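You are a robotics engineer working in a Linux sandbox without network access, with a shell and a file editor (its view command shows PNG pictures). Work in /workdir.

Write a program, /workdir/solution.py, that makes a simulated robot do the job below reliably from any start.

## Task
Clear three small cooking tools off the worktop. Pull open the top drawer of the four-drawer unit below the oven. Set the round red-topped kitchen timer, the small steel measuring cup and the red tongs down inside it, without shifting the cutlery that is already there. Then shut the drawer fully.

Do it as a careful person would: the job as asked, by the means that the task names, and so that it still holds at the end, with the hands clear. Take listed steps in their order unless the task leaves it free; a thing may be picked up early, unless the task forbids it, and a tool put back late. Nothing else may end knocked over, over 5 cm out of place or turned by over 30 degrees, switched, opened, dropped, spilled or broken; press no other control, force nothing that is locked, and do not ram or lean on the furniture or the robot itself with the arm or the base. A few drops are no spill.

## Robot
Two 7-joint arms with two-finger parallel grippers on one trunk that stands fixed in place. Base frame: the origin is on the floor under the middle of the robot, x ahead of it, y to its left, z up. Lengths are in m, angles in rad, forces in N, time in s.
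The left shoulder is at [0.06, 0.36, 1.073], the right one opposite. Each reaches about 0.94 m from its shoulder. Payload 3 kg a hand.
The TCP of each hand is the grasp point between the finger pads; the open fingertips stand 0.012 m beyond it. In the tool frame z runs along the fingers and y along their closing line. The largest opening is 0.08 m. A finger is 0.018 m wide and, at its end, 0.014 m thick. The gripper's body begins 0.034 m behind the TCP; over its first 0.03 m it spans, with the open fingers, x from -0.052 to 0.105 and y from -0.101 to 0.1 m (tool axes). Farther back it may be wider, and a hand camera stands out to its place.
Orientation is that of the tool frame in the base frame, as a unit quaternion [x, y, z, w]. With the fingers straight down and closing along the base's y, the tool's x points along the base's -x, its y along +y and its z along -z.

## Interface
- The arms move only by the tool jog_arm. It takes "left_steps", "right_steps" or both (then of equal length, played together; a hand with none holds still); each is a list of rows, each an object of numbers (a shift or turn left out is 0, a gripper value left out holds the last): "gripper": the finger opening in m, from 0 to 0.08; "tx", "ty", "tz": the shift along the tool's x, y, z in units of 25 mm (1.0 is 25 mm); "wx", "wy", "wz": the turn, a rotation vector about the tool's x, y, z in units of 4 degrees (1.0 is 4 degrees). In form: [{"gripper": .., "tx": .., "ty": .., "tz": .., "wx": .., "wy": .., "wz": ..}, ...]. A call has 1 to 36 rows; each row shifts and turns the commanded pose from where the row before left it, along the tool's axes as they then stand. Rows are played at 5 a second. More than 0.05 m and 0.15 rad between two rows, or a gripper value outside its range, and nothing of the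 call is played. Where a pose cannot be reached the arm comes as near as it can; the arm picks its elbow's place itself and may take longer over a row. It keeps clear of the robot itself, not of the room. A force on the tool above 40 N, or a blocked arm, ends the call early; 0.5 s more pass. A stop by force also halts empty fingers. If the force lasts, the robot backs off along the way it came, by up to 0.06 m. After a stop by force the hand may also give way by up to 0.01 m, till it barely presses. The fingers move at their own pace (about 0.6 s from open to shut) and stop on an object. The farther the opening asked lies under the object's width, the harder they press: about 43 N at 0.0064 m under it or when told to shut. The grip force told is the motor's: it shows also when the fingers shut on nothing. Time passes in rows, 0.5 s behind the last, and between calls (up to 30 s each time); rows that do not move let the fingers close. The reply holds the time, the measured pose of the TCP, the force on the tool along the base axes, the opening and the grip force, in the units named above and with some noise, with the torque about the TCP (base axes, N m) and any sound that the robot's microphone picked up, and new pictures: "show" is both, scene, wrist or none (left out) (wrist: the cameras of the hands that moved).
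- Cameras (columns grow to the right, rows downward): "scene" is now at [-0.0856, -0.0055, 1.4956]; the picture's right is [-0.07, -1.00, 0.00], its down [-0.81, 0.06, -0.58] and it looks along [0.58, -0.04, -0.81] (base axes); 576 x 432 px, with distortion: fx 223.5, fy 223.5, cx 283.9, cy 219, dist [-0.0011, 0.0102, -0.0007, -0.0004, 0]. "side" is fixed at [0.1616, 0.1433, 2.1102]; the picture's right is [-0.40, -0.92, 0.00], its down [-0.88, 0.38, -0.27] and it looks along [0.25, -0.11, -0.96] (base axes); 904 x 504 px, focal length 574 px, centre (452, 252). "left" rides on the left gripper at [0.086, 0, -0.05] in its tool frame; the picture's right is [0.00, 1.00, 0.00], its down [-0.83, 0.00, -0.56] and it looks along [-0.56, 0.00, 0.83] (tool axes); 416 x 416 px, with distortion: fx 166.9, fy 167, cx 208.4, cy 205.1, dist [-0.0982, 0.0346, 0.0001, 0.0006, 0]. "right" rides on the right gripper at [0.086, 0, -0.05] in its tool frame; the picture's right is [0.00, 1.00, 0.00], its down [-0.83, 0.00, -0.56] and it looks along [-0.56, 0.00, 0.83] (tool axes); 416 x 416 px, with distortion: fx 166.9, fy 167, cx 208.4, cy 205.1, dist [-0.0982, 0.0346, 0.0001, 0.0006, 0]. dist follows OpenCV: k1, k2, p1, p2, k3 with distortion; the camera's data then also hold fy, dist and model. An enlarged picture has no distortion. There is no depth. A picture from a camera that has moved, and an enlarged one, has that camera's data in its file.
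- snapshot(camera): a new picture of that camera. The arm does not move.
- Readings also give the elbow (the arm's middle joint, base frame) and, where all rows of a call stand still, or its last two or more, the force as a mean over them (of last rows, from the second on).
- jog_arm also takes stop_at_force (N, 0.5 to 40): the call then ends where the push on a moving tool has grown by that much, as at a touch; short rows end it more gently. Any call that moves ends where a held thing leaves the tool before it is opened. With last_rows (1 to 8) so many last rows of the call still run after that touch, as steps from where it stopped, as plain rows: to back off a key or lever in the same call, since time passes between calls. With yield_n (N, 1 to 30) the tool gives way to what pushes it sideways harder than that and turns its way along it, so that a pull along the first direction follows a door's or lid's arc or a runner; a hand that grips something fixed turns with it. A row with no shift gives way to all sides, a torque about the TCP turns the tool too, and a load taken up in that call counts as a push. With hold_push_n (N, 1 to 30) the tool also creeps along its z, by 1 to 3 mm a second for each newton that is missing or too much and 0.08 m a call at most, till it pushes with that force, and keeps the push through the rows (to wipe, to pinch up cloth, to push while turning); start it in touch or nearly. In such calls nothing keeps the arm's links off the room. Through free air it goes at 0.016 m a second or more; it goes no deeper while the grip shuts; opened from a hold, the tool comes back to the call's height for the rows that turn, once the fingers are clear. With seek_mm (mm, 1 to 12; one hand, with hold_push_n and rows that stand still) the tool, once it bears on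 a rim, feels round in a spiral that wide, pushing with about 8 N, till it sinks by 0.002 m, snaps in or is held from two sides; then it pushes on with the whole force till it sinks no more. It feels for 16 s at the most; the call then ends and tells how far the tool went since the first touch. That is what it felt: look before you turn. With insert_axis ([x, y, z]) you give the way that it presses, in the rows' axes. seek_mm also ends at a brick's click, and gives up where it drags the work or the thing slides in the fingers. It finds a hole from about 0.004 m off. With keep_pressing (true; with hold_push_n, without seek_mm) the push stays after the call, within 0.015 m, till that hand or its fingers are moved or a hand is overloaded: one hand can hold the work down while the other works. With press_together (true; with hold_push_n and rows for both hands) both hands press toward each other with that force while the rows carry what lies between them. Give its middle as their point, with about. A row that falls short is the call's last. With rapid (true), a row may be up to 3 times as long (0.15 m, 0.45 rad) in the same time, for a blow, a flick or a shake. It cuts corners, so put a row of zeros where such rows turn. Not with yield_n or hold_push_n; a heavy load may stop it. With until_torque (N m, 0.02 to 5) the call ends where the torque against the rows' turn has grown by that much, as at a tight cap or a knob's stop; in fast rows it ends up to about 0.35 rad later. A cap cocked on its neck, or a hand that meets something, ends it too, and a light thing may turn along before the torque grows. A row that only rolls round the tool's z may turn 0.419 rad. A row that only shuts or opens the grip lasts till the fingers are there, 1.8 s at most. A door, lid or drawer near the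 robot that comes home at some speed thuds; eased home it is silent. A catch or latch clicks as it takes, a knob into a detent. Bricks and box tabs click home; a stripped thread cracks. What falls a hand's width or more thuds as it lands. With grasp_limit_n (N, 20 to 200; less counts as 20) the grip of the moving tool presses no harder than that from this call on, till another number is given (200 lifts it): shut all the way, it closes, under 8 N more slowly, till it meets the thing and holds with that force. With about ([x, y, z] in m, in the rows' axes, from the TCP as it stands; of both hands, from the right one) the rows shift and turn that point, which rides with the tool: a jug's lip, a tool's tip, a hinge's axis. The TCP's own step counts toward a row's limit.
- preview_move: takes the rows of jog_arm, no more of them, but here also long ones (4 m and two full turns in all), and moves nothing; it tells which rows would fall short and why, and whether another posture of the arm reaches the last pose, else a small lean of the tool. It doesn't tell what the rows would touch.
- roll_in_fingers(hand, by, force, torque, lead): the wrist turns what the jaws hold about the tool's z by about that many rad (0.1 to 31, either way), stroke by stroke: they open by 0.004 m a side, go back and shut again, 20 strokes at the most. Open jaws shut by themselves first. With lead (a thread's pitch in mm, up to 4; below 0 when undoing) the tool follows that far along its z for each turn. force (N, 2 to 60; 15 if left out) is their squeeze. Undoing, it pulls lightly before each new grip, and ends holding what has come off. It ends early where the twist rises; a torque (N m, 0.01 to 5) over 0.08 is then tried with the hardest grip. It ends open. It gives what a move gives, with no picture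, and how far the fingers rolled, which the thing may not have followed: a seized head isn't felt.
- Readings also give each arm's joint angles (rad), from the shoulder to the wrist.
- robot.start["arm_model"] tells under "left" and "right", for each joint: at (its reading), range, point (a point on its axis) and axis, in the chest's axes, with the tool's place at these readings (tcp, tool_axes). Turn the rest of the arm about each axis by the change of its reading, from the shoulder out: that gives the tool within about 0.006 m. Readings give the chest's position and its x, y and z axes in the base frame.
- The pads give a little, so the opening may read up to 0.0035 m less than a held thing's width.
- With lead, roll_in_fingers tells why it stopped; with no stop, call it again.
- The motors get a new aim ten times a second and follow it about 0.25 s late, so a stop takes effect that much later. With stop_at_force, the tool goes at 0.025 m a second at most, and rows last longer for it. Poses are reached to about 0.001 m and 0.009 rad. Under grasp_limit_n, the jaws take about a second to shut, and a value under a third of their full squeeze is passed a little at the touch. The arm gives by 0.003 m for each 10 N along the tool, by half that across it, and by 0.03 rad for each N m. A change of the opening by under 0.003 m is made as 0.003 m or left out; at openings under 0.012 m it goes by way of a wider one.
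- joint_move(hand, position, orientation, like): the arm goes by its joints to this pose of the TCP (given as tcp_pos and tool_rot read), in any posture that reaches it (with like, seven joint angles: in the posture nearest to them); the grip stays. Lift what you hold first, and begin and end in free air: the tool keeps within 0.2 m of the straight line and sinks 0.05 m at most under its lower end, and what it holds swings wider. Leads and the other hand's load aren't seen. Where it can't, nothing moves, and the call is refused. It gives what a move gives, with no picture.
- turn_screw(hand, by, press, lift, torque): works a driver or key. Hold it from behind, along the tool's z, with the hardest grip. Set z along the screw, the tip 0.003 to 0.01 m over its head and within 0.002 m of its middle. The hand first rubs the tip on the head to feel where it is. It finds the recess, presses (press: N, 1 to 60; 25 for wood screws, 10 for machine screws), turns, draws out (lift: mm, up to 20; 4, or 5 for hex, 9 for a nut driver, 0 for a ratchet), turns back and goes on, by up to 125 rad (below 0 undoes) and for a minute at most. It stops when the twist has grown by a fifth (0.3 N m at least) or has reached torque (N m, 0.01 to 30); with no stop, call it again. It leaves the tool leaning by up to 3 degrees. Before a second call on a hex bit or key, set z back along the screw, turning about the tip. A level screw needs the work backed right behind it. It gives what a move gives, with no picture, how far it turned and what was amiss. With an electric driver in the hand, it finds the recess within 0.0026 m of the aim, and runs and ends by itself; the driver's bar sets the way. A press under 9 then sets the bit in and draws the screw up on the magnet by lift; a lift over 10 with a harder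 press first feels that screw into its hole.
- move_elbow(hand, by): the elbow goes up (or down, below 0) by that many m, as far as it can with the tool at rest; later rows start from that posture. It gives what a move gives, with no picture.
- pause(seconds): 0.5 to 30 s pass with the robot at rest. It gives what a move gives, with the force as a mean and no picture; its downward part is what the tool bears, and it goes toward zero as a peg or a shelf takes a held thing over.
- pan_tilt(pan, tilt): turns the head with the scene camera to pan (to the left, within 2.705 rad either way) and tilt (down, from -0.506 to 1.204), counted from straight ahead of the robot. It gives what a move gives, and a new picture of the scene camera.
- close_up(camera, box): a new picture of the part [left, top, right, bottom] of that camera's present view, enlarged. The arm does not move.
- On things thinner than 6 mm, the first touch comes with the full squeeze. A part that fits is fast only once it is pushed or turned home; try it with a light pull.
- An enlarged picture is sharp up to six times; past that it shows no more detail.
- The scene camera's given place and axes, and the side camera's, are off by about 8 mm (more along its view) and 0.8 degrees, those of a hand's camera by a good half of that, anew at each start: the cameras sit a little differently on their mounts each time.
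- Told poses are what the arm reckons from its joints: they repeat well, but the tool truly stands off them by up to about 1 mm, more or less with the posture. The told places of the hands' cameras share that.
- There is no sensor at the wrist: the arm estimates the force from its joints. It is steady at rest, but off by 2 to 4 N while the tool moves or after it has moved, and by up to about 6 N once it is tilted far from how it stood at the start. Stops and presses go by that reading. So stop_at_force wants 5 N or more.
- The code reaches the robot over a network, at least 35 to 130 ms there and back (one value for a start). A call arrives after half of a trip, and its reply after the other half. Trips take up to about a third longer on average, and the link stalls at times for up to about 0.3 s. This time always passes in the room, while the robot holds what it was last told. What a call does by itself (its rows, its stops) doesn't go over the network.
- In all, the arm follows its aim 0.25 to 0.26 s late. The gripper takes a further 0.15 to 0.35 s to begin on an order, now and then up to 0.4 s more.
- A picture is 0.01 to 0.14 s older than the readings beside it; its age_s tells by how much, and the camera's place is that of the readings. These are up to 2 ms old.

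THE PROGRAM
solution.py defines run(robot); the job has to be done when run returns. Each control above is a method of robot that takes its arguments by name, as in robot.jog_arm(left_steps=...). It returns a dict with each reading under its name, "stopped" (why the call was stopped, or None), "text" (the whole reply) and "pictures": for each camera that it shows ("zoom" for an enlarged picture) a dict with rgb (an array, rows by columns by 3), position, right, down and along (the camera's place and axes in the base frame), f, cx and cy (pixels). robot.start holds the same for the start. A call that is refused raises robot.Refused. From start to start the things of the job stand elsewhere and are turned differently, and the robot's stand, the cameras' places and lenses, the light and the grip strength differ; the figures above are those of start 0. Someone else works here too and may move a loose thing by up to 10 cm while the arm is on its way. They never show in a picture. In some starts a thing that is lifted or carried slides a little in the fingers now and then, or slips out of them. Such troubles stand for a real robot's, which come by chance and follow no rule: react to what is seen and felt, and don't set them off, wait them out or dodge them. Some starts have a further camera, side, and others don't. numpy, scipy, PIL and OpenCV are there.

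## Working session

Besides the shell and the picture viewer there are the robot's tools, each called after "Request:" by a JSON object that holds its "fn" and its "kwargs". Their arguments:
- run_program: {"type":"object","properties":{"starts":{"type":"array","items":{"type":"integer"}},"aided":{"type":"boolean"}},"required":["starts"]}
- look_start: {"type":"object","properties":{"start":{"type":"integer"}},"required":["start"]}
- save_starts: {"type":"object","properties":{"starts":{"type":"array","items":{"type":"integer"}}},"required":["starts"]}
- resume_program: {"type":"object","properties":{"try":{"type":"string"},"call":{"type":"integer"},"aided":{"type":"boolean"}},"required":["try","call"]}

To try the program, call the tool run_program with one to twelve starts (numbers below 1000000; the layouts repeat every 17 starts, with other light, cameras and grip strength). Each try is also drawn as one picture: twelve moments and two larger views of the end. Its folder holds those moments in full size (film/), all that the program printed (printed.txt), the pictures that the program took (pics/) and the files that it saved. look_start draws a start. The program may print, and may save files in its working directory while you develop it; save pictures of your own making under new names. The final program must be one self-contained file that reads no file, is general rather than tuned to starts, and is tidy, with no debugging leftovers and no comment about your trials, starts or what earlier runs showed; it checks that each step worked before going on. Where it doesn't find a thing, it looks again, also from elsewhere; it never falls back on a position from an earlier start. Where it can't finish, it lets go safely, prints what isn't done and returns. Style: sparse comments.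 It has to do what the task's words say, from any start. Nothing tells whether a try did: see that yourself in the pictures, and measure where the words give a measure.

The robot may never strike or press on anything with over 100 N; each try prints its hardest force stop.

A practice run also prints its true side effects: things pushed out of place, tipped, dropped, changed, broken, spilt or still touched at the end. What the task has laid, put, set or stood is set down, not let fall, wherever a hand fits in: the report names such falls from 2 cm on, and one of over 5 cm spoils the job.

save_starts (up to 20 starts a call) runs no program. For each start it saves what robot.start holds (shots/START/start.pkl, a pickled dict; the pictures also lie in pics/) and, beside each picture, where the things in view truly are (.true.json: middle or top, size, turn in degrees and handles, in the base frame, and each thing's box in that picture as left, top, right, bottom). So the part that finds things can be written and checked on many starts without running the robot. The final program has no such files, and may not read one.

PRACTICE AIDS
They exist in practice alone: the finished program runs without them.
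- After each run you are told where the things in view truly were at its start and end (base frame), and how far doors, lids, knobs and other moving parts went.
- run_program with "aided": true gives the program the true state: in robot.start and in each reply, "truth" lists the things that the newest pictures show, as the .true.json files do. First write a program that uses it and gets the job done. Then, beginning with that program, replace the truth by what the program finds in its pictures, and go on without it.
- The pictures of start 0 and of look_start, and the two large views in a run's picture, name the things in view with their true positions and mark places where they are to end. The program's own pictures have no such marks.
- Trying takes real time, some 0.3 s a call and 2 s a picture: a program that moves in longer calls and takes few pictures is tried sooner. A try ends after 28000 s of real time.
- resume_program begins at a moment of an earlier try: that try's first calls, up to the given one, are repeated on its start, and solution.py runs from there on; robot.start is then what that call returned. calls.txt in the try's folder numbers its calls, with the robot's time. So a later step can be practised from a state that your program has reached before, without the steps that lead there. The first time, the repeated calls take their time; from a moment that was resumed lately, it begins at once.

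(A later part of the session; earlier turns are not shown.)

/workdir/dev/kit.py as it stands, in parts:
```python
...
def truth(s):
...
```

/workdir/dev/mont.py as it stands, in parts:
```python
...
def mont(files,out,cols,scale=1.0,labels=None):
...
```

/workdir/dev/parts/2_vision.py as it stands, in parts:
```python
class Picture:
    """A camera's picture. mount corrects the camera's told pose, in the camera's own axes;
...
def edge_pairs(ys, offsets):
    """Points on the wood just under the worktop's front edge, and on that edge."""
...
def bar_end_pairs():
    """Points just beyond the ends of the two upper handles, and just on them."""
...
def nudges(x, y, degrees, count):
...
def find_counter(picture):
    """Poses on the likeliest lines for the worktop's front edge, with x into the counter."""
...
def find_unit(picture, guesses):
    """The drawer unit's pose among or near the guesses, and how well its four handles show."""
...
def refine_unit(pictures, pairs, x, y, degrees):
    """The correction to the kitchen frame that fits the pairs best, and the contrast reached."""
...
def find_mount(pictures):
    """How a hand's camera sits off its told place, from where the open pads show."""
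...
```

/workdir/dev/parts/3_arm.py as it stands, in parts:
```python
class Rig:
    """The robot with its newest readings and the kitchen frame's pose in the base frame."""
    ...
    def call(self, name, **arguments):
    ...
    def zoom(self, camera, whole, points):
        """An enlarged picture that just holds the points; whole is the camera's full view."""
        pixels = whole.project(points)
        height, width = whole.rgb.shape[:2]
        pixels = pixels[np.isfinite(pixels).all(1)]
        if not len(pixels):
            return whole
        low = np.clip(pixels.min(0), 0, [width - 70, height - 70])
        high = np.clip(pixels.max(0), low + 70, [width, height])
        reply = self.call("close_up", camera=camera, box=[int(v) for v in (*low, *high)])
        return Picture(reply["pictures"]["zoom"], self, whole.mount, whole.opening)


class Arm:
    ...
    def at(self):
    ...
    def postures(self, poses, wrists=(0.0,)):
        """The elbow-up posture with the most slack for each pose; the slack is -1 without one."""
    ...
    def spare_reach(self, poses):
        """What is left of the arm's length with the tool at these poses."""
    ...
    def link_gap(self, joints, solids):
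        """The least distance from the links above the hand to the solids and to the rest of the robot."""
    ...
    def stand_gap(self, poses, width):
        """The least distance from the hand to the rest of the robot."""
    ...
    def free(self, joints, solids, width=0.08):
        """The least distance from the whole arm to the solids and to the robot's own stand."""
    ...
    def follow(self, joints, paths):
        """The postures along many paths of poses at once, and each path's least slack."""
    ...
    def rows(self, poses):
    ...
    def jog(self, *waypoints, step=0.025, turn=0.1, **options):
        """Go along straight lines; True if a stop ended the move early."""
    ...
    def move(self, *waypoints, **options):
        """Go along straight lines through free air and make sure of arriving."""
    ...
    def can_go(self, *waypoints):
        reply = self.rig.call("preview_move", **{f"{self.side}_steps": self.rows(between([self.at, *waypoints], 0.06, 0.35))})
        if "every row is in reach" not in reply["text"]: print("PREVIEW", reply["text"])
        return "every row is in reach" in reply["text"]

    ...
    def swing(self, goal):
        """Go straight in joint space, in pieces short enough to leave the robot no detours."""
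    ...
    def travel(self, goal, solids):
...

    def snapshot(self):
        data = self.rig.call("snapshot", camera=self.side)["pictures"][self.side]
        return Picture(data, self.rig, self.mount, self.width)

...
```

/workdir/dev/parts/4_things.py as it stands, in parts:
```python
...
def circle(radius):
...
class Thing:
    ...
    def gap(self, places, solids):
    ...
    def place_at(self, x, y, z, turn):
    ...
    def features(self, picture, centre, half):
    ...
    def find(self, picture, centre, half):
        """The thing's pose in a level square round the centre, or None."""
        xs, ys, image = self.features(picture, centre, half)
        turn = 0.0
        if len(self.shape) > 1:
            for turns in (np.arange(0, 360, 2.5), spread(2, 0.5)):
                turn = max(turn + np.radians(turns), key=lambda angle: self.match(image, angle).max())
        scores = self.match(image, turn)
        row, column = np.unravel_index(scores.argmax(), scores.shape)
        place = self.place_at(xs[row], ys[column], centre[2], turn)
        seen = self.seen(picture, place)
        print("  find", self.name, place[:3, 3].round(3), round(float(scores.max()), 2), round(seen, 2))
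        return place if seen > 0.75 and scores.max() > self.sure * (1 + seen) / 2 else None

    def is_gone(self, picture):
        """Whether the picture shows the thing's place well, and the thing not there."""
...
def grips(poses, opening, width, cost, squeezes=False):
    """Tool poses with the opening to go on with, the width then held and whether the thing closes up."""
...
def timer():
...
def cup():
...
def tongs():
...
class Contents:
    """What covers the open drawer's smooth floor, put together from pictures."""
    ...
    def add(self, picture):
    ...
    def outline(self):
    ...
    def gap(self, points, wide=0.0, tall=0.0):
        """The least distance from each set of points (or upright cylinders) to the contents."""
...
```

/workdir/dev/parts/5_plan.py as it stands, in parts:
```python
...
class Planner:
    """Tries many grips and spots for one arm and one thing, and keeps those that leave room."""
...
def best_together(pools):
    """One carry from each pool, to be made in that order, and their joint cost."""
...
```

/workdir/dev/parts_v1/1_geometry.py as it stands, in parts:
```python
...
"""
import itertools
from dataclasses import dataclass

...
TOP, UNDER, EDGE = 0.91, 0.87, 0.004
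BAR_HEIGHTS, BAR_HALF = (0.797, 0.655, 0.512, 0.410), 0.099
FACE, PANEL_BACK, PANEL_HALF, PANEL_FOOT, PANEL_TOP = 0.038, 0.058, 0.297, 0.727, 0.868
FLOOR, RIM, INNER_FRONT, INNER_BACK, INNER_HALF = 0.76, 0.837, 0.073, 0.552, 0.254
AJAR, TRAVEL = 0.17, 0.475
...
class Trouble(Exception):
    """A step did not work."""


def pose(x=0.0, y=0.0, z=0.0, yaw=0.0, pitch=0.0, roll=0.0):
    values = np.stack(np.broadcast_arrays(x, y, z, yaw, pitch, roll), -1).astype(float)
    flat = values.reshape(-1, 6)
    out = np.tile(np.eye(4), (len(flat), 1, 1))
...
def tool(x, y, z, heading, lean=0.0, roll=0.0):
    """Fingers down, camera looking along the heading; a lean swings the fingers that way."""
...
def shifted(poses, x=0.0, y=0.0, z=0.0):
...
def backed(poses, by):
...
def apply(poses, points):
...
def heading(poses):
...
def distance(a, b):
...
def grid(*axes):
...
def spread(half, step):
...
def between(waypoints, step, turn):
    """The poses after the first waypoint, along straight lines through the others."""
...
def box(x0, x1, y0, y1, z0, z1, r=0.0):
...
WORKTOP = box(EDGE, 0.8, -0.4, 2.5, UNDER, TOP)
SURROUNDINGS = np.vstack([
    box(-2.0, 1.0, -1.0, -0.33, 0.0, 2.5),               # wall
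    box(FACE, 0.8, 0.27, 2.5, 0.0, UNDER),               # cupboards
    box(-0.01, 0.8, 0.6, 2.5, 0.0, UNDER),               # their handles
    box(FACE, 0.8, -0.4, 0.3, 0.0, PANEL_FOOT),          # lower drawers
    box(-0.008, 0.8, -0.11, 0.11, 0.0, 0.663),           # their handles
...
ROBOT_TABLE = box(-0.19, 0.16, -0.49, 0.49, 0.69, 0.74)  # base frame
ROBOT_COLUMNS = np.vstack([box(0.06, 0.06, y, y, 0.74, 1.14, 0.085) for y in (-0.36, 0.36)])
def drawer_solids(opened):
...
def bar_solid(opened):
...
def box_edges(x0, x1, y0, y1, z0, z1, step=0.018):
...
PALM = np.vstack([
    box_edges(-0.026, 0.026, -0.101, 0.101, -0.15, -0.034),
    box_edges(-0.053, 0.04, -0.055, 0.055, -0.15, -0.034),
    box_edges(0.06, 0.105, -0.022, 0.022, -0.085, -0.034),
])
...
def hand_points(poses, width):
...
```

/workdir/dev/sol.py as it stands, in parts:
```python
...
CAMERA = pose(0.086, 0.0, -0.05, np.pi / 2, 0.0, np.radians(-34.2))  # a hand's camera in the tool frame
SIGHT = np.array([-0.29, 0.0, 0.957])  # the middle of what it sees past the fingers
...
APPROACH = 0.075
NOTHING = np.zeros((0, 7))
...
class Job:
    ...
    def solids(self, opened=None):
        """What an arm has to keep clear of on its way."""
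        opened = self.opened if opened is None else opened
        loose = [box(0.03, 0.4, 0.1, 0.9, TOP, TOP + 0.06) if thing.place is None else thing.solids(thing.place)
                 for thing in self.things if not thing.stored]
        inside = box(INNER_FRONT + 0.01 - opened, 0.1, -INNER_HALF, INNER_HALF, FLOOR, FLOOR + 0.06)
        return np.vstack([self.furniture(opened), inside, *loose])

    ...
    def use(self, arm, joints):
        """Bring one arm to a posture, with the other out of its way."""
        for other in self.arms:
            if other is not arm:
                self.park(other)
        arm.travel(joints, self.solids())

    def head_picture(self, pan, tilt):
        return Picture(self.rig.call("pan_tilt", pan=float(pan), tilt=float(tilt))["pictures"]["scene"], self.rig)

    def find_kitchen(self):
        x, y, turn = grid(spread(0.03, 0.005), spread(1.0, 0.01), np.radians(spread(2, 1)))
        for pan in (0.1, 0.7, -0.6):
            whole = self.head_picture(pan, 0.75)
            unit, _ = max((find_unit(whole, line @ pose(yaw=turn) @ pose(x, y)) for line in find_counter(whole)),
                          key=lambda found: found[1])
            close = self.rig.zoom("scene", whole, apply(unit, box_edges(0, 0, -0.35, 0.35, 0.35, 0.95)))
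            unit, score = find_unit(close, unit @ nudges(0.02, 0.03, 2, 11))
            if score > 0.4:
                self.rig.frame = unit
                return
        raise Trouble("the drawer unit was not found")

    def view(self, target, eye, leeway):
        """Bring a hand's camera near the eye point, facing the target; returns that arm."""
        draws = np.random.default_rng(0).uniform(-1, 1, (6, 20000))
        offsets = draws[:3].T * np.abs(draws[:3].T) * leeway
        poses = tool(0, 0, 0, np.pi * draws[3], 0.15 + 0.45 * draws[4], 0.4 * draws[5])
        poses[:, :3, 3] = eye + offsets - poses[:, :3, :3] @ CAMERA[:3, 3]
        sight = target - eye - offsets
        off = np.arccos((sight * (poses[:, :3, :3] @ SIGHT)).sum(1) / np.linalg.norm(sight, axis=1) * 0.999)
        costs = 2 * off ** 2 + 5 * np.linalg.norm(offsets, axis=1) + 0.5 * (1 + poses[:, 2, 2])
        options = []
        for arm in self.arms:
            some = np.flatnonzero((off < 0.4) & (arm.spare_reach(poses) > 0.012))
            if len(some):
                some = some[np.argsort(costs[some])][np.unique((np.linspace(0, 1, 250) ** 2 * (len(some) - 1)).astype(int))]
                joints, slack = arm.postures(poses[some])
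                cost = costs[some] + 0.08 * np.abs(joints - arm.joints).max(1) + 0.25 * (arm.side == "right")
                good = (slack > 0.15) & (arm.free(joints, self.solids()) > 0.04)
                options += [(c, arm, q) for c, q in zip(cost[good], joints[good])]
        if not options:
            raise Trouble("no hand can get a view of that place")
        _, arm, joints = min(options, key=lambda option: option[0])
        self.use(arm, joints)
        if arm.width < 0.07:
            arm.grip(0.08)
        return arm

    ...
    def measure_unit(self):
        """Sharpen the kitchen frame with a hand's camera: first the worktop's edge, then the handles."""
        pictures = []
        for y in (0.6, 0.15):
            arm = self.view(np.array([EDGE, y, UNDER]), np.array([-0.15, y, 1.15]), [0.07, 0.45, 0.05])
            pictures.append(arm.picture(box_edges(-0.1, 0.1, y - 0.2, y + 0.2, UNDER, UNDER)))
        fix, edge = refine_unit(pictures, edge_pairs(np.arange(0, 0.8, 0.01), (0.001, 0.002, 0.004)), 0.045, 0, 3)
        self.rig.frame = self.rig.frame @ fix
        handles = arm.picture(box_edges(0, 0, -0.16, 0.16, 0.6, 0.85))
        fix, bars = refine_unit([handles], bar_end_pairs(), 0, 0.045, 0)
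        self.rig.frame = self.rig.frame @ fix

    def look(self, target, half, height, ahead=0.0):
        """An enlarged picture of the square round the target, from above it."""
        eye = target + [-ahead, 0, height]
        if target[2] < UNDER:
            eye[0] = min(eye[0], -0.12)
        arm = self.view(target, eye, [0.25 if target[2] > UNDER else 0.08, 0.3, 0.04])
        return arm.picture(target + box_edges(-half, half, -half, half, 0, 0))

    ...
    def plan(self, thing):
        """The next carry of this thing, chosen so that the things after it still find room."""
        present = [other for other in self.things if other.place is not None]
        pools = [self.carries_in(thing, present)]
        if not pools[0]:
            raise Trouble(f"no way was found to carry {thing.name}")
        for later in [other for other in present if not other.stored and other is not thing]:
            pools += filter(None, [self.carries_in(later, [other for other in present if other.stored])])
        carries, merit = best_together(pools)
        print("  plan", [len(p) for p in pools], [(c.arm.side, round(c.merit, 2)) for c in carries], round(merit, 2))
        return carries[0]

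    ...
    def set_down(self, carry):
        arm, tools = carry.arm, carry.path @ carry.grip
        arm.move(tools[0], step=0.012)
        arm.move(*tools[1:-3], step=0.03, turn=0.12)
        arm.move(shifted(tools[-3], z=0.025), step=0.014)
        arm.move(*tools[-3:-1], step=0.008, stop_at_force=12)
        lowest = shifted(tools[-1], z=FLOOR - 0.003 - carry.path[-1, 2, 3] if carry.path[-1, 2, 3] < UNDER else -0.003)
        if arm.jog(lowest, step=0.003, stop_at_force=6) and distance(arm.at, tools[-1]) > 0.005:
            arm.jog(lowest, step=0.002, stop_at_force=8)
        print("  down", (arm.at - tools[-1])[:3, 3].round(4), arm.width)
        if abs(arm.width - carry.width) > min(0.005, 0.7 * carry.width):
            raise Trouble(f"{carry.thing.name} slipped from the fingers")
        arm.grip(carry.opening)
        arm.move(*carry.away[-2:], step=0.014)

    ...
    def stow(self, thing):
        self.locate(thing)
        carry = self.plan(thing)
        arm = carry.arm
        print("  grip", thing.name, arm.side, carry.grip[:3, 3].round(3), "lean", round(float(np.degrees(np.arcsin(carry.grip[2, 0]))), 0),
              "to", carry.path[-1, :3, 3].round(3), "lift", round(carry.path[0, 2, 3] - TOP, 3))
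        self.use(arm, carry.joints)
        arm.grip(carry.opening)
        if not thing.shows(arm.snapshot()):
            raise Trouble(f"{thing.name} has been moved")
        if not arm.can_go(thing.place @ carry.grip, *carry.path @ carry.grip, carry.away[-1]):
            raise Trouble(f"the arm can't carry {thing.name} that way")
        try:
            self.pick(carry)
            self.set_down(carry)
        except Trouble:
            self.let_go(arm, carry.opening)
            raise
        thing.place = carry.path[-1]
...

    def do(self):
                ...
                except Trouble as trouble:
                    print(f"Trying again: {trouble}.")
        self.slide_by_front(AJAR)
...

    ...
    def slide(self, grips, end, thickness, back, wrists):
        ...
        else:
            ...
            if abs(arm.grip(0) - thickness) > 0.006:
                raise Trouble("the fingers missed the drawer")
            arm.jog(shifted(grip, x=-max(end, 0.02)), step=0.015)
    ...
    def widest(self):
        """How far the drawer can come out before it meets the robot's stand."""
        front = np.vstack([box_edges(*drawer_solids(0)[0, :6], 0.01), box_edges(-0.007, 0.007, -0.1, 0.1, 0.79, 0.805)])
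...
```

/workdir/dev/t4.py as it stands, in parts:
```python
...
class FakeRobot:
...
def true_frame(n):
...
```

```bash
cd /workdir/dev; cat > parts/6_job.py <<'EOF'


@dataclass(eq=False)
class Hold:
    """A part by which the drawer can be taken."""
    grips: np.ndarray  # tool poses at the shut drawer
    thickness: float
    approach: float
    wrists: tuple      # wrist angles to start the search for postures from


def handle():
    y, tilt, turn, lean = grid([-0.03, 0, 0.03], np.radians([-72, -77, -82, -87]), [-np.pi / 2, np.pi / 2],
                               np.radians([-45, -35, -25, -15, -5, 5]))
    return Hold(pose(0.0, y, BAR_HEIGHTS[0], 0, tilt) @ tool(0, 0, 0, turn, lean), 0.013, 0.05, (-2.0, 0.0, 2.0))


def front_panel():
    y, turn, lean = grid(spread(0.24, 0.04), [-np.pi / 2, np.pi / 2], np.radians([-12, 0]))
    return Hold(tool((FACE + PANEL_BACK) / 2, y, PANEL_TOP - 0.011, turn, lean), PANEL_BACK - FACE, 0.06, (0.0,))


class Job:
    def __init__(self, robot):
        self.rig = Rig(robot)
        self.arms = [Arm(self.rig, "left"), Arm(self.rig, "right")]
        self.things = [timer(), cup(), tongs()]
        self.pools = {thing: [] for thing in self.things}
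        self.opened = 0.0
        self.contents = None

    def furniture(self, opened):
        return np.vstack([WORKTOP, drawer_solids(opened), bar_solid(opened), SURROUNDINGS])

    def solids(self, opened=None):
        """What an arm has to keep clear of on its way."""
        opened = self.opened if opened is None else opened
        loose = [box(0.03, 0.4, 0.1, 0.9, TOP, TOP + 0.06) if thing.place is None else thing.solids(thing.place)
                 for thing in self.things if not thing.in_drawer]
        inside = box(INNER_FRONT + 0.01 - opened, 0.1, -INNER_HALF, INNER_HALF, FLOOR, FLOOR + 0.06)
        return np.vstack([self.furniture(opened), inside, *loose])

    def fold_arms(self):
        for arm in self.arms:
            arm.grip(0.08)
            arm.move(shifted(arm.at, z=max(0.0, 1.25 - arm.at[2, 3])))
            arm.swing(arm.REST)

    def park(self, arm):
        arm.travel(arm.REST, self.solids())

    def use(self, arm, joints):
        """Bring one arm to a posture, with the other out of its way."""
        for other in self.arms:
            if other is not arm:
                self.park(other)
        arm.travel(joints, self.solids())

    # Looking

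    def find_kitchen(self):
        x, y, turn = grid(spread(0.03, 0.005), spread(1.0, 0.01), np.radians(spread(2, 1)))
        for pan, tilt in ((0.1, 0.75), (0.7, 0.75), (-0.6, 0.75), (0.3, 0.55), (-0.2, 0.95)):
            whole = Picture(self.rig.call("pan_tilt", pan=pan, tilt=tilt)["pictures"]["scene"], self.rig)
            unit, _ = max((find_unit(whole, line @ pose(yaw=turn) @ pose(x, y)) for line in find_counter(whole)),
                          key=lambda found: found[1])
            close = self.rig.zoom("scene", whole, apply(unit, box_edges(0, 0, -0.35, 0.35, 0.35, 0.95)))
            unit, score = find_unit(close, unit @ nudges(0.02, 0.03, 2, 11))
            print("  kitchen", round(score, 2))
            if score > 0.4:
                self.rig.frame = unit
                return
        raise Trouble("the drawer unit was not found")

    def view(self, target, eye, leeway):
        """Bring a hand's camera near the eye point, facing the target; returns that arm."""
        draws = self.rig.random.uniform(-1, 1, (6, 20000))
        offsets = draws[:3].T * np.abs(draws[:3].T) * leeway
        poses = tool(0, 0, 0, np.pi * draws[3], 0.15 + 0.45 * draws[4], 0.4 * draws[5])
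        poses[:, :3, 3] = eye + offsets - poses[:, :3, :3] @ CAMERA[:3, 3]
        sight = target - eye - offsets
        off = np.arccos((sight * (poses[:, :3, :3] @ SIGHT)).sum(1) / np.linalg.norm(sight, axis=1) * 0.999)
        costs = 2 * off ** 2 + 5 * np.linalg.norm(offsets, axis=1) + 0.5 * (1 + poses[:, 2, 2])
        options = []
        for arm in self.arms:
            some = np.flatnonzero((off < 0.4) & (arm.spare_reach(poses) > 0.012))
            if len(some):
                ranks = np.unique((np.linspace(0, 1, 250) ** 2 * (len(some) - 1)).astype(int))
                some = some[np.argsort(costs[some])[ranks]]
                joints, slack = arm.postures(poses[some])
                cost = costs[some] + 0.08 * np.abs(joints - arm.joints).max(1) + 0.25 * (arm.side == "right")
                good = (slack > 0.15) & (arm.free(joints, self.solids()) > 0.04)
                options += [(c, arm, q) for c, q in zip(cost[good], joints[good])]
        if not options:
            raise Trouble("no hand can get a view of that place")
        _, arm, joints = min(options, key=lambda option: option[0])
        self.use(arm, joints)
        if arm.width < 0.07:
            arm.grip(0.08)
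        return arm

    def calibrate(self, arm):
        shots = [self.rig.robot.start["pictures"][arm.side],
                 self.rig.call("snapshot", camera=arm.side)["pictures"][arm.side]]
        mount, score = find_mount([Picture(shot, self.rig) for shot in shots])
        print("  mount", arm.side, round(score, 2))
        if score > 0.55:
            arm.mount = mount

    def measure_unit(self):
        """Sharpen the kitchen frame with a hand's camera: first the worktop's edge, then the handles."""
        rough, pairs = self.rig.frame, edge_pairs(np.arange(0, 0.8, 0.01), (0.001, 0.002, 0.004))
        for x in (-0.15, -0.19, -0.12):
            pictures = []
            for y in (0.6, 0.15):
                arm = self.view(np.array([EDGE, y, UNDER]), np.array([x, y, 1.15]), [0.07, 0.45, 0.05])
                pictures.append(arm.picture(box_edges(-0.1, 0.1, y - 0.2, y + 0.2, UNDER, UNDER)))
            fix, edge = refine_unit(pictures, pairs, 0.045, 0, 3)
            self.rig.frame = rough @ fix
            handles = arm.picture(box_edges(0, 0, -0.16, 0.16, 0.6, 0.85))
            fix, bars = refine_unit([handles], bar_end_pairs(), 0, 0.045, 0)
            print("  unit", round(edge, 2), round(bars, 2))
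            if edge > 0.15 and bars > 0.4:
                self.rig.frame = self.rig.frame @ fix
                return
            self.rig.frame = rough
        raise Trouble("the drawer unit could not be made out")

    def look(self, target, half, height):
        """An enlarged picture of the square round the target, from above it."""
        eye, leeway = target + [0, 0, height], [0.25, 0.3, 0.04]
        if target[2] < UNDER:
            eye[0], eye[2], leeway[0] = min(eye[0] - 0.06, -0.13), 1.1, 0.08
        return self.view(target, eye, leeway).picture(target + box_edges(-half, half, -half, half, 0, 0.05))

    def look_for(self, thing, centre, half, height):
        """The thing's pose near the centre, or None. Other things seen on the worktop are noted."""
        picture = self.look(centre, half, height)
        for other in self.things:
            if other is not thing and centre[2] > UNDER and not other.in_drawer:
                if other.place is None or other.is_gone(picture):
                    place = other.find(picture, centre, half + 0.05)
                    other.place = other.place if place is None else place
        return thing.find(picture, centre, half + 0.05)

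    def sightings(self, thing):
        """Where the thing was last, and then wherever a look round shows it."""
        if thing.place is not None:
            yield thing.place
        spots = [(0.11, 0.3, TOP), (0.11, 0.62, TOP), (0.2, 0.46, TOP), (0.12, 0.05, TOP)]
        spots += [(-0.12, y, FLOOR) for y in (0.12, -0.12) if self.contents]
        spots += [(0.12, 0.85, TOP), (0.28, 0.28, TOP), (0.02, 0.5, TOP)]
        for spot in np.array(spots):
            with contextlib.suppress(Trouble):
                place = self.look_for(thing, spot, 0.26, 0.36)
                if place is not None:
                    yield place

    def locate(self, thing):
        """Find the thing and make sure of its place from close by."""
        for place in self.sightings(thing):
            for _ in range(2):
                middle = thing.middle(place)
                place = self.look_for(thing, middle, 0.18, 0.25)
                if place is None:
                    break
                if np.linalg.norm(thing.middle(place) - middle) < 0.04:
                    thing.place = place
                    return True
        print(f"Could not see {thing.name} anywhere.")
        return False

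    def survey_drawer(self):
        self.contents = Contents(self.opened)

        def look_in(x, y):
            arm = self.view(np.array([x, y, FLOOR]), np.array([min(x, -0.17), y, 1.13]), [0.06, 0.3, 0.04])
            self.contents.add(arm.picture(box_edges(INNER_FRONT - self.opened, 0.1, y - 0.14, y + 0.14, FLOOR, FLOOR)))

        for y in (0.12, -0.12):
            look_in(min(0.31 - self.opened, -0.06), y)
        for _ in range(2):
            unseen = self.contents.unseen()
            print("  unseen", len(unseen))
            if len(unseen) > 1200:
                with contextlib.suppress(Trouble):
                    look_in(*unseen[np.linalg.norm(unseen - np.median(unseen, 0), axis=1).argmin(), :2])

    # Putting things away

    def carries(self, thing, present):
        """Ways onto the drawer's bare floor or, with no room there, onto the cutlery."""
        others = np.vstack([NOTHING, *(other.solids(other.place) for other in present if other is not thing)])
        planners = [Planner(arm, thing, self.furniture(self.opened), others, self.contents) for arm in self.arms]
        for level in (FLOOR, FLOOR + 0.011):
            self.pools[thing] = [carry for planner in planners for carry in planner.carries(level, self.pools[thing])]
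            if self.pools[thing]:
                break
        return self.pools[thing]

    def plan(self, thing):
        """The next carry of this thing, chosen so that the things after it still find room."""
        present = [other for other in self.things if other.place is not None]
        pools = [self.carries(thing, present)]
        if not pools[0]:
            return None
        stored = [other for other in present if other.in_drawer]
        pools += filter(None, [self.carries(later, stored) for later in present if later not in (thing, *stored)])
        carries, cost = best_together(pools)
        print("  plan", [len(p) for p in pools], [c.arm.side[0] + "%.2f" % c.cost for c in carries], round(cost, 2))
        return carries[0]

    def holds(self, carry):
        return abs(carry.arm.width - carry.grip["width"]) < min(0.005, 0.7 * carry.grip["width"])

    def pick(self, carry, watch):
        arm, thing = carry.arm, carry.thing
        hold = thing.place @ carry.grip["pose"]
        for back in (APPROACH, 0.04, 0.02, 0.0):
            goal = backed(hold, back)
            if back < APPROACH:
                arm.jog(goal, step=0.01, stop_at_force=8)
            if watch and thing.is_gone(arm.snapshot()):
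                raise Moved(f"{thing.name} is no longer in its place")
            if back < APPROACH and distance(arm.at, goal) > 0.006:
                raise Trouble(f"the hand met something on its way to {thing.name}")
        arm.grip(0)
        if not self.holds(carry):
            raise Trouble(f"the fingers missed {thing.name}")

    def lower(self, carry, level):
        """Let the held thing straight down till it stands, at the latest just under that level."""
        arm = carry.arm
        lowest = shifted(arm.at, z=level - 0.003 - (arm.at @ np.linalg.inv(carry.grip["pose"]))[2, 3])
        for force in (6, 8):
            if self.holds(carry) and arm.at[2, 3] - lowest[2, 3] > 0.008:
                arm.jog(lowest, step=0.003, stop_at_force=force)
        print("  down", round(arm.at[2, 3] - lowest[2, 3] - 0.003, 4), arm.width)

    def bring(self, carry):
        arm = carry.arm
        high, low = carry.high @ carry.grip["pose"], carry.low @ carry.grip["pose"]
        arm.move(high[0], step=0.012)
        arm.move(*high[1:], step=0.03, turn=0.12)
        arm.move(shifted(low[0], z=0.02), step=0.014)
        arm.move(low[0], low[-1], step=0.008, turn=0.04, stop_at_force=12)
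        self.lower(carry, carry.spot[2, 3])
        if not self.holds(carry):
            raise Trouble(f"{carry.thing.name} slipped from the fingers")

    def recover(self, carry):
        """Take a thing that is still held back to where it lay, and note where it is left."""
        arm, thing, grip = carry.arm, carry.thing, carry.grip["pose"]
        if self.holds(carry):
            way = between(np.concatenate([[thing.place], carry.high, carry.low]) @ grip, 0.02, 0.1)
            arm.jog(*way[1:max(distance(way, arm.at).argmin(), 2)][::-1])
        place = arm.at @ np.linalg.inv(grip)
        x, y, z = thing.middle(place)
        thing.place = thing.place_at(x, y, TOP if x > EDGE and z > UNDER else FLOOR, heading(place))
        self.lower(carry, thing.place[2, 3])

    def let_go(self, arm, opening):
        arm.grip(opening)
        back = backed(arm.at, 0.05)
        arm.jog(back, step=0.012, stop_at_force=15)
        arm.jog(shifted(back, z=max(1.0 - back[2, 3], 0)), step=0.012)

    def stow(self, carry, watch):
        arm, thing, grip = carry.arm, carry.thing, carry.grip
        print("  grip", thing.name, arm.side, grip["pose"][:3, 3].round(3), "rise", round(float(np.degrees(np.arcsin(grip["pose"][2, 0])))),
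              "to", (carry.spot[:3, 3] + [self.opened, 0, 0]).round(3), round(np.degrees(heading(carry.spot))), "lift", round(carry.high[0, 2, 3] - TOP, 3),
              "in", round(float(distance(carry.low[0], carry.low[-1])), 3))
        grip["cost"] += 0.3  # should it fail, other grips come first
        self.use(arm, carry.joints)
        arm.grip(grip["opening"])
        places = np.array([thing.place, *carry.high, carry.low[0], carry.low[-1], carry.spot])
        if not arm.can_go(*places @ grip["pose"], carry.away[-1]):
            raise Trouble(f"the arm can't carry {thing.name} that way")
        try:
            self.pick(carry, watch)
            try:
                self.bring(carry)
            except Trouble:
                self.recover(carry)
                raise
        except Trouble:
            self.let_go(arm, grip["opening"])
            raise
        thing.place = carry.spot
        arm.grip(grip["opening"])
        arm.move(*carry.away[-2:], step=0.014)

    def put_away(self, thing):
        """Keep at it till the thing is seen in the drawer."""
        doubted = None
        for _ in range(7):
            try:
                if not self.locate(thing) or thing.in_drawer:
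                    break
                carry = self.plan(thing)
                if carry is None:
                    break
                self.stow(carry, watch=doubted is None or distance(doubted, thing.place) > 0.008)
                if not thing.is_gone(self.look(thing.middle(thing.place), 0.16, 0.3)):
                    return
            except Trouble as trouble:
                print(f"Trying again: {trouble}.")
                doubted = thing.place if isinstance(trouble, Moved) else None
        if thing.in_drawer:
            self.survey_drawer()

    # The drawer

    def slides(self, hold, end):
        """Ways for an arm to take the drawer by the hold and slide it till it is open by end, best first."""
        backs = np.linspace(0, hold.approach, 4)
        stages = [(self.opened, b) for b in backs[::-1]] + [(d, 0.0) for d in np.linspace(self.opened, end, 7)[1:]]
        stages += [(end, b) for b in backs[1:]]
        paths = np.stack([backed(shifted(hold.grips, x=-d), b) for d, b in stages], 1)
        room = np.min([gap(apply(paths[:, i], PALM), self.solids(d)) for i, (d, _) in enumerate(stages)], 0)
        options = []
        for arm in self.arms:
            keep = np.flatnonzero((room > 0.005) & (arm.spare_reach(paths).min(1) > 0.003))
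            if not len(keep):
                continue
            joints, slack = arm.postures(paths[keep, 0], hold.wrists)
            along, later = arm.follow(joints, paths[keep, 1:])
            links = np.min([arm.link_gap(along[:, i], self.solids(d)) for i, (d, _) in enumerate(stages[1:])], 0)
            own = arm.stand_gap(paths[keep], 0.05).min(1)
            shares = np.minimum([np.minimum(slack, later) / 0.45, room[keep] / 0.014, links / 0.07, own / 0.05], 1)
            merit = shares.min(0) + 0.1 * shares.mean(0) - 0.3 * np.abs(hold.grips[keep, 1, 3])
            options += [(merit[i], arm, joints[i], hold.grips[keep[i]]) for i in np.flatnonzero(shares.min(0) > 0.15)]
        return [option[1:] for option in sorted(options, key=lambda option: -option[0])]

    def slide_with(self, hold, end, arm, joints, grip):
        self.use(arm, joints)
        start, goal = shifted(grip, x=-self.opened), shifted(grip, x=-end)
        if not arm.can_go(start, goal, backed(goal, hold.approach)):
            raise Trouble("the arm can't slide the drawer that way")
        arm.grip(hold.thickness + 0.028)
        try:
            arm.move(start, step=0.01, stop_at_force=15)
            if abs(arm.grip(0) - hold.thickness) > 0.006:
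                raise Trouble("the fingers missed the drawer")
            arm.jog(shifted(grip, x=-max(end, 0.02)), step=0.015)
            home = False
            for force in (12, 16):
                if end == 0 and not home:
                    home = arm.jog(shifted(grip, x=0.012), step=0.002, stop_at_force=force)
                    home = home and grip[0, 3] - arm.at[0, 3] < 0.006
            self.opened = 0.0 if home else max(grip[0, 3] - arm.at[0, 3], 0.001)
            print("  slid", arm.side, round(grip[0, 3] - arm.at[0, 3], 4), arm.width)
            if abs(arm.width - hold.thickness) > 0.006:
                raise Trouble("the drawer slipped from the fingers")
        finally:
            arm.grip(hold.thickness + 0.028)
            arm.move(backed(arm.at, hold.approach))

    def slide(self, hold, end):
        """Slide the drawer till it is open by end or meets something; False if no hand can."""
        for attempt in range(6):
            options = self.slides(hold, end)
            if not options:
                break
            try:
                self.slide_with(hold, end, *options[attempt ** 2 % len(options)])
                return True
            except Trouble as trouble:
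                print(f"Trying again: {trouble}.")
        return False

    def widest(self):
        """How far the drawer can come out before it meets the robot's stand."""
        front = np.vstack([box_edges(*drawer_solids(0)[0, :6], 0.01), box_edges(*bar_solid(0.007)[0, :6], 0.01)])
        steps = np.arange(0, TRAVEL - 0.006, 0.002)
        room = gap(apply(self.rig.frame @ pose(x=-steps), front), np.vstack([ROBOT_TABLE, ROBOT_COLUMNS]))
        return steps[np.minimum.accumulate(room) > 0.008].max(initial=0.0)

    def open_drawer(self):
        """The handle leaves the hand no room near the robot, so the rest of the way it takes the front panel."""
        if not self.slide(handle(), AJAR) or self.opened < AJAR - 0.02:
            raise Trouble("the drawer could not be opened")
        for end in np.arange(self.widest(), AJAR, -0.04):
            if self.slide(front_panel(), end) or self.slide(handle(), end):
                break

    def shut_drawer(self):
        if self.opened > AJAR + 0.02:
            self.slide(front_panel(), AJAR)
        if self.opened > 0:
            self.slide(handle(), 0.0)

    def do(self):
        self.fold_arms()
        self.find_kitchen()
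        for arm in self.arms:
            self.calibrate(arm)
        self.measure_unit()
        for thing in self.things:
            self.locate(thing)
        try:
            self.open_drawer()
            self.survey_drawer()
            for thing in self.things * 2:
                if not thing.in_drawer:
                    self.put_away(thing)
        finally:
            self.shut_drawer()
            for arm in self.arms:
                self.park(arm)

    def left_undone(self):
        undone = [f"{thing.name} not in the drawer" for thing in self.things if not thing.in_drawer]
        return undone + ["the drawer not shut"] * (self.opened > 0)


def run(robot):
    job = Job(robot)
    try:
        job.do()
    except Trouble as trouble:
        print(f"Stopped: {trouble}.")
    undone = job.left_undone()
    print(f"Not done: {', '.join(undone)}." if undone else "All three are in the drawer and it is shut.")
EOF
python3 - <<'EOF'
p='/workdir/dev/parts/1_geometry.py'; s=open(p).read()
s=s.replace("import itertools\n","import contextlib\nimport itertools\n")
s=s.replace('''    """A step did not work."""
''','''    """A step did not work."""


class Moved(Trouble):
    """A thing is not where it was."""
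''')
open(p,'w').write(s)
p='/workdir/dev/parts/3_arm.py'; s=open(p).read()
s=s.replace('''        reply = self.rig.call("preview_move", **{f"{self.side}_steps": self.rows(between([self.at, *waypoints], 0.06, 0.35))})
        if "every row is in reach" not in reply["text"]: print("PREVIEW", reply["text"])
''','''        rows = self.rows(between([self.at, *waypoints], 0.09, 0.6))
        reply = self.rig.call("preview_move", **{f"{self.side}_steps": rows})
        if "every row is in reach" not in reply["text"]: print("  PREVIEW", reply["text"])
''')
open(p,'w').write(s)
p='/workdir/dev/parts/4_things.py'; s=open(p).read()
s=s.replace('''        xs, ys, image = self.features(picture, centre, half)
        turn = 0.0
''','''        xs, ys, image = self.features(picture, centre, half)
        turn = 0.0
''').replace('''        return place if seen > 0.75 and scores.max() > self.sure * (1 + seen) / 2 else None''','''        borne = xs[row] > EDGE or centre[2] < UNDER
        return place if borne and seen > 0.75 and scores.max() > self.sure * (1 + seen) / 2 else None''')
open(p,'w').write(s)
EOF
./build.sh; cat > t15.py <<'EOF'
from t4 import *
from mont import mont
import sys, sol
np.set_printoptions(precision=2,suppress=True,linewidth=200)
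OFF={'kitchen timer':pose(),'measuring cup':pose(-0.0435),'tongs':pose(-0.136,-0.015)}
def contents(d):
    C=Contents(d); X=C.xs[:,None]+d; Y=C.ys[None]; C.covered[:]=False
    for y,x0,x1,w,hl in [(0.207,.104,.305,.014,.08),(.154,.113,.316,.014,.08),(.093,.104,.305,.014,.08),(.04,.133,.275,.016,.05),(-.018,.143,.288,.016,.05),(-.074,.134,.277,.016,.05),(-.131,.11,.302,.022,.065),(-.188,.119,.313,.022,.065)]:
        head=w*np.sqrt(np.clip(1-((X-x1+hl/2)/(hl/2))**2,0,1)) if hl<0.07 else w*(X>x1-hl)
        C.covered|=(X>x0)&(X<x1)&(abs(Y-y)<np.maximum(head,0.006))
    C.outline(); return C
def setup(n):
    j=Job(FakeRobot(n)); j.rig.frame=true_frame(n); j.opened=j.widest(); T=kit.truth(n%17)
    for th,k in zip(j.things,OFF):
        c=apply(j.rig.base,np.array([T[k]['centre']]))[0]; th.place=pose(c[0],c[1],TOP,np.radians(T[k]['yaw'])-heading(j.rig.frame))@OFF[k]
    j.things[0].place=pose(*j.things[0].place[:3,3])
    j.contents=contents(j.opened); return j
def draw(j,cs):
    im=np.full((420,420,3),255,np.uint8)
    px=lambda p:(int(210-p[1]*700),int(400-(p[0]+j.opened-0.03)*700))
    C=j.contents; 
    for r,c in zip(*np.nonzero(C.covered)): cv2.circle(im,px((C.xs[r],C.ys[c])),1,(150,150,150),-1)
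    cv2.rectangle(im,px((INNER_FRONT-j.opened,-INNER_HALF)),px((INNER_BACK-j.opened,INNER_HALF)),(0,0,0),1); cv2.line(im,px((EDGE,-1)),px((EDGE,1)),(255,0,0),1)
    for c,col in zip(cs,[(0,0,255),(0,160,0),(200,0,200)]):
        for P,w in ((c.spot,2),(c.low[0],1)):
            for p,r in zip(apply(P,c.thing.outline[:,:3]*[1,1,0]),c.thing.outline[:,2]): cv2.circle(im,px(p),int(r*700),col,w)
        for p in hand_points(c.spot@c.grip['pose'],c.grip['opening']):
            if p[2]<0.83: cv2.circle(im,px(p),1,col,-1)
    return im
def play(j):
    cs=[]
    for th in j.things*2:
        if th.in_drawer: continue
        c=j.plan(th)
        if c is not None: th.place=c.spot; cs.append(c)
    return cs
def tell(c): return '%s %.2f r%d l%d%s'%(c.arm.side[0],c.cost,np.degrees(np.arcsin(c.grip['pose'][2,0])),round(1000*(c.high[0,2,3]-TOP)),' ONTOP'*int(c.spot[2,3]>FLOOR+0.001))
if __name__=='__main__':
  ims=[];L=[]; sol.print=lambda *a:None
  for n in map(int,sys.argv[2:]):
    j=setup(n); t=time.time(); cs=play(j)
    print(n,'d %.3f'%j.opened,[tell(c) for c in cs],[len(p) for p in j.pools.values()],'%.1fs'%(time.time()-t),flush=True)
    ims.append(draw(j,cs)); L.append(str(n))
  mont(ims,sys.argv[1],5,0.7,L)
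EOF
export OMP_NUM_THREADS=1 OPENBLAS_NUM_THREADS=1; python3 t15.py m1.png 6 10 1 9 15 13 0 2 > o1.txt 2>&1 & python3 t15.py m2.png 3 4 5 7 8 11 12 14 16 > o2.txt 2>&1; wait; cat o1.txt o2.txt
```

```text
6 d 0.334 ['l 1.52 r41 l35', 'l 0.13 r14 l35', 'l 1.27 r0 l35'] [10, 60, 12] 14.1s
10 d 0.434 ['l 0.16 r0 l55', 'l 0.07 r0 l55', 'l 0.66 r14 l35'] [120, 60, 58] 25.5s
1 d 0.468 ['l 0.11 r30 l55', 'l 0.13 r0 l55', 'r 0.33 r0 l35'] [120, 60, 60] 35.2s
9 d 0.468 ['r 0.11 r42 l35', 'r 0.12 r29 l35', 'l 0.23 r0 l35'] [120, 120, 60] 24.7s
15 d 0.468 ['r 0.23 r42 l35', 'l 0.23 r-14 l35', 'l 0.56 r-14 l35'] [120, 60, 23] 19.4s
13 d 0.468 ['l 0.54 r53 l55', 'l 0.85 r-35 l55', 'r 0.23 r0 l35'] [60, 43, 52] 15.6s
0 d 0.468 ['l 0.13 r14 l55', 'l 0.07 r14 l55', 'r 0.04 r14 l35'] [120, 60, 85] 24.8s
2 d 0.468 ['l 0.12 r14 l85', 'l 0.07 r0 l55', 'r 0.11 r14 l35'] [120, 120, 61] 28.3s
3 d 0.468 ['r 0.17 r42 l55', 'l 0.06 r14 l55', 'r 0.03 r0 l35'] [120, 83, 120] 46.2s
4 d 0.468 ['l 0.04 r0 l55', 'l 0.09 r0 l55', 'l 0.04 r0 l35'] [60, 60, 120] 32.1s
5 d 0.468 ['l 0.17 r53 l35', 'l 0.06 r14 l55', 'l 0.01 r0 l35'] [60, 60, 60] 19.4s
7 d 0.468 ['l 0.10 r29 l55', 'l 0.11 r0 l55', 'r 0.22 r14 l35'] [120, 60, 39] 24.6s
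8 d 0.468 ['l 0.00 r0 l35', 'l 0.04 r0 l55', 'l 0.04 r0 l35'] [60, 60, 60] 15.6s
11 d 0.468 ['r 0.08 r29 l35', 'l 0.05 r0 l35', 'l 0.12 r14 l35'] [120, 120, 60] 20.3s
12 d 0.468 ['l 0.05 r0 l55', 'l 0.12 r0 l55', 'l 0.30 r0 l35'] [120, 60, 57] 17.5s
14 d 0.468 ['l 0.10 r0 l55', 'l 0.13 r0 l55', 'r 0.07 r14 l35'] [60, 43, 120] 29.0s
16 d 0.468 ['l 0.08 r0 l55', 'l 0.10 r0 l55', 'l 0.10 r0 l35'] [60, 60, 60] 16.9s
```

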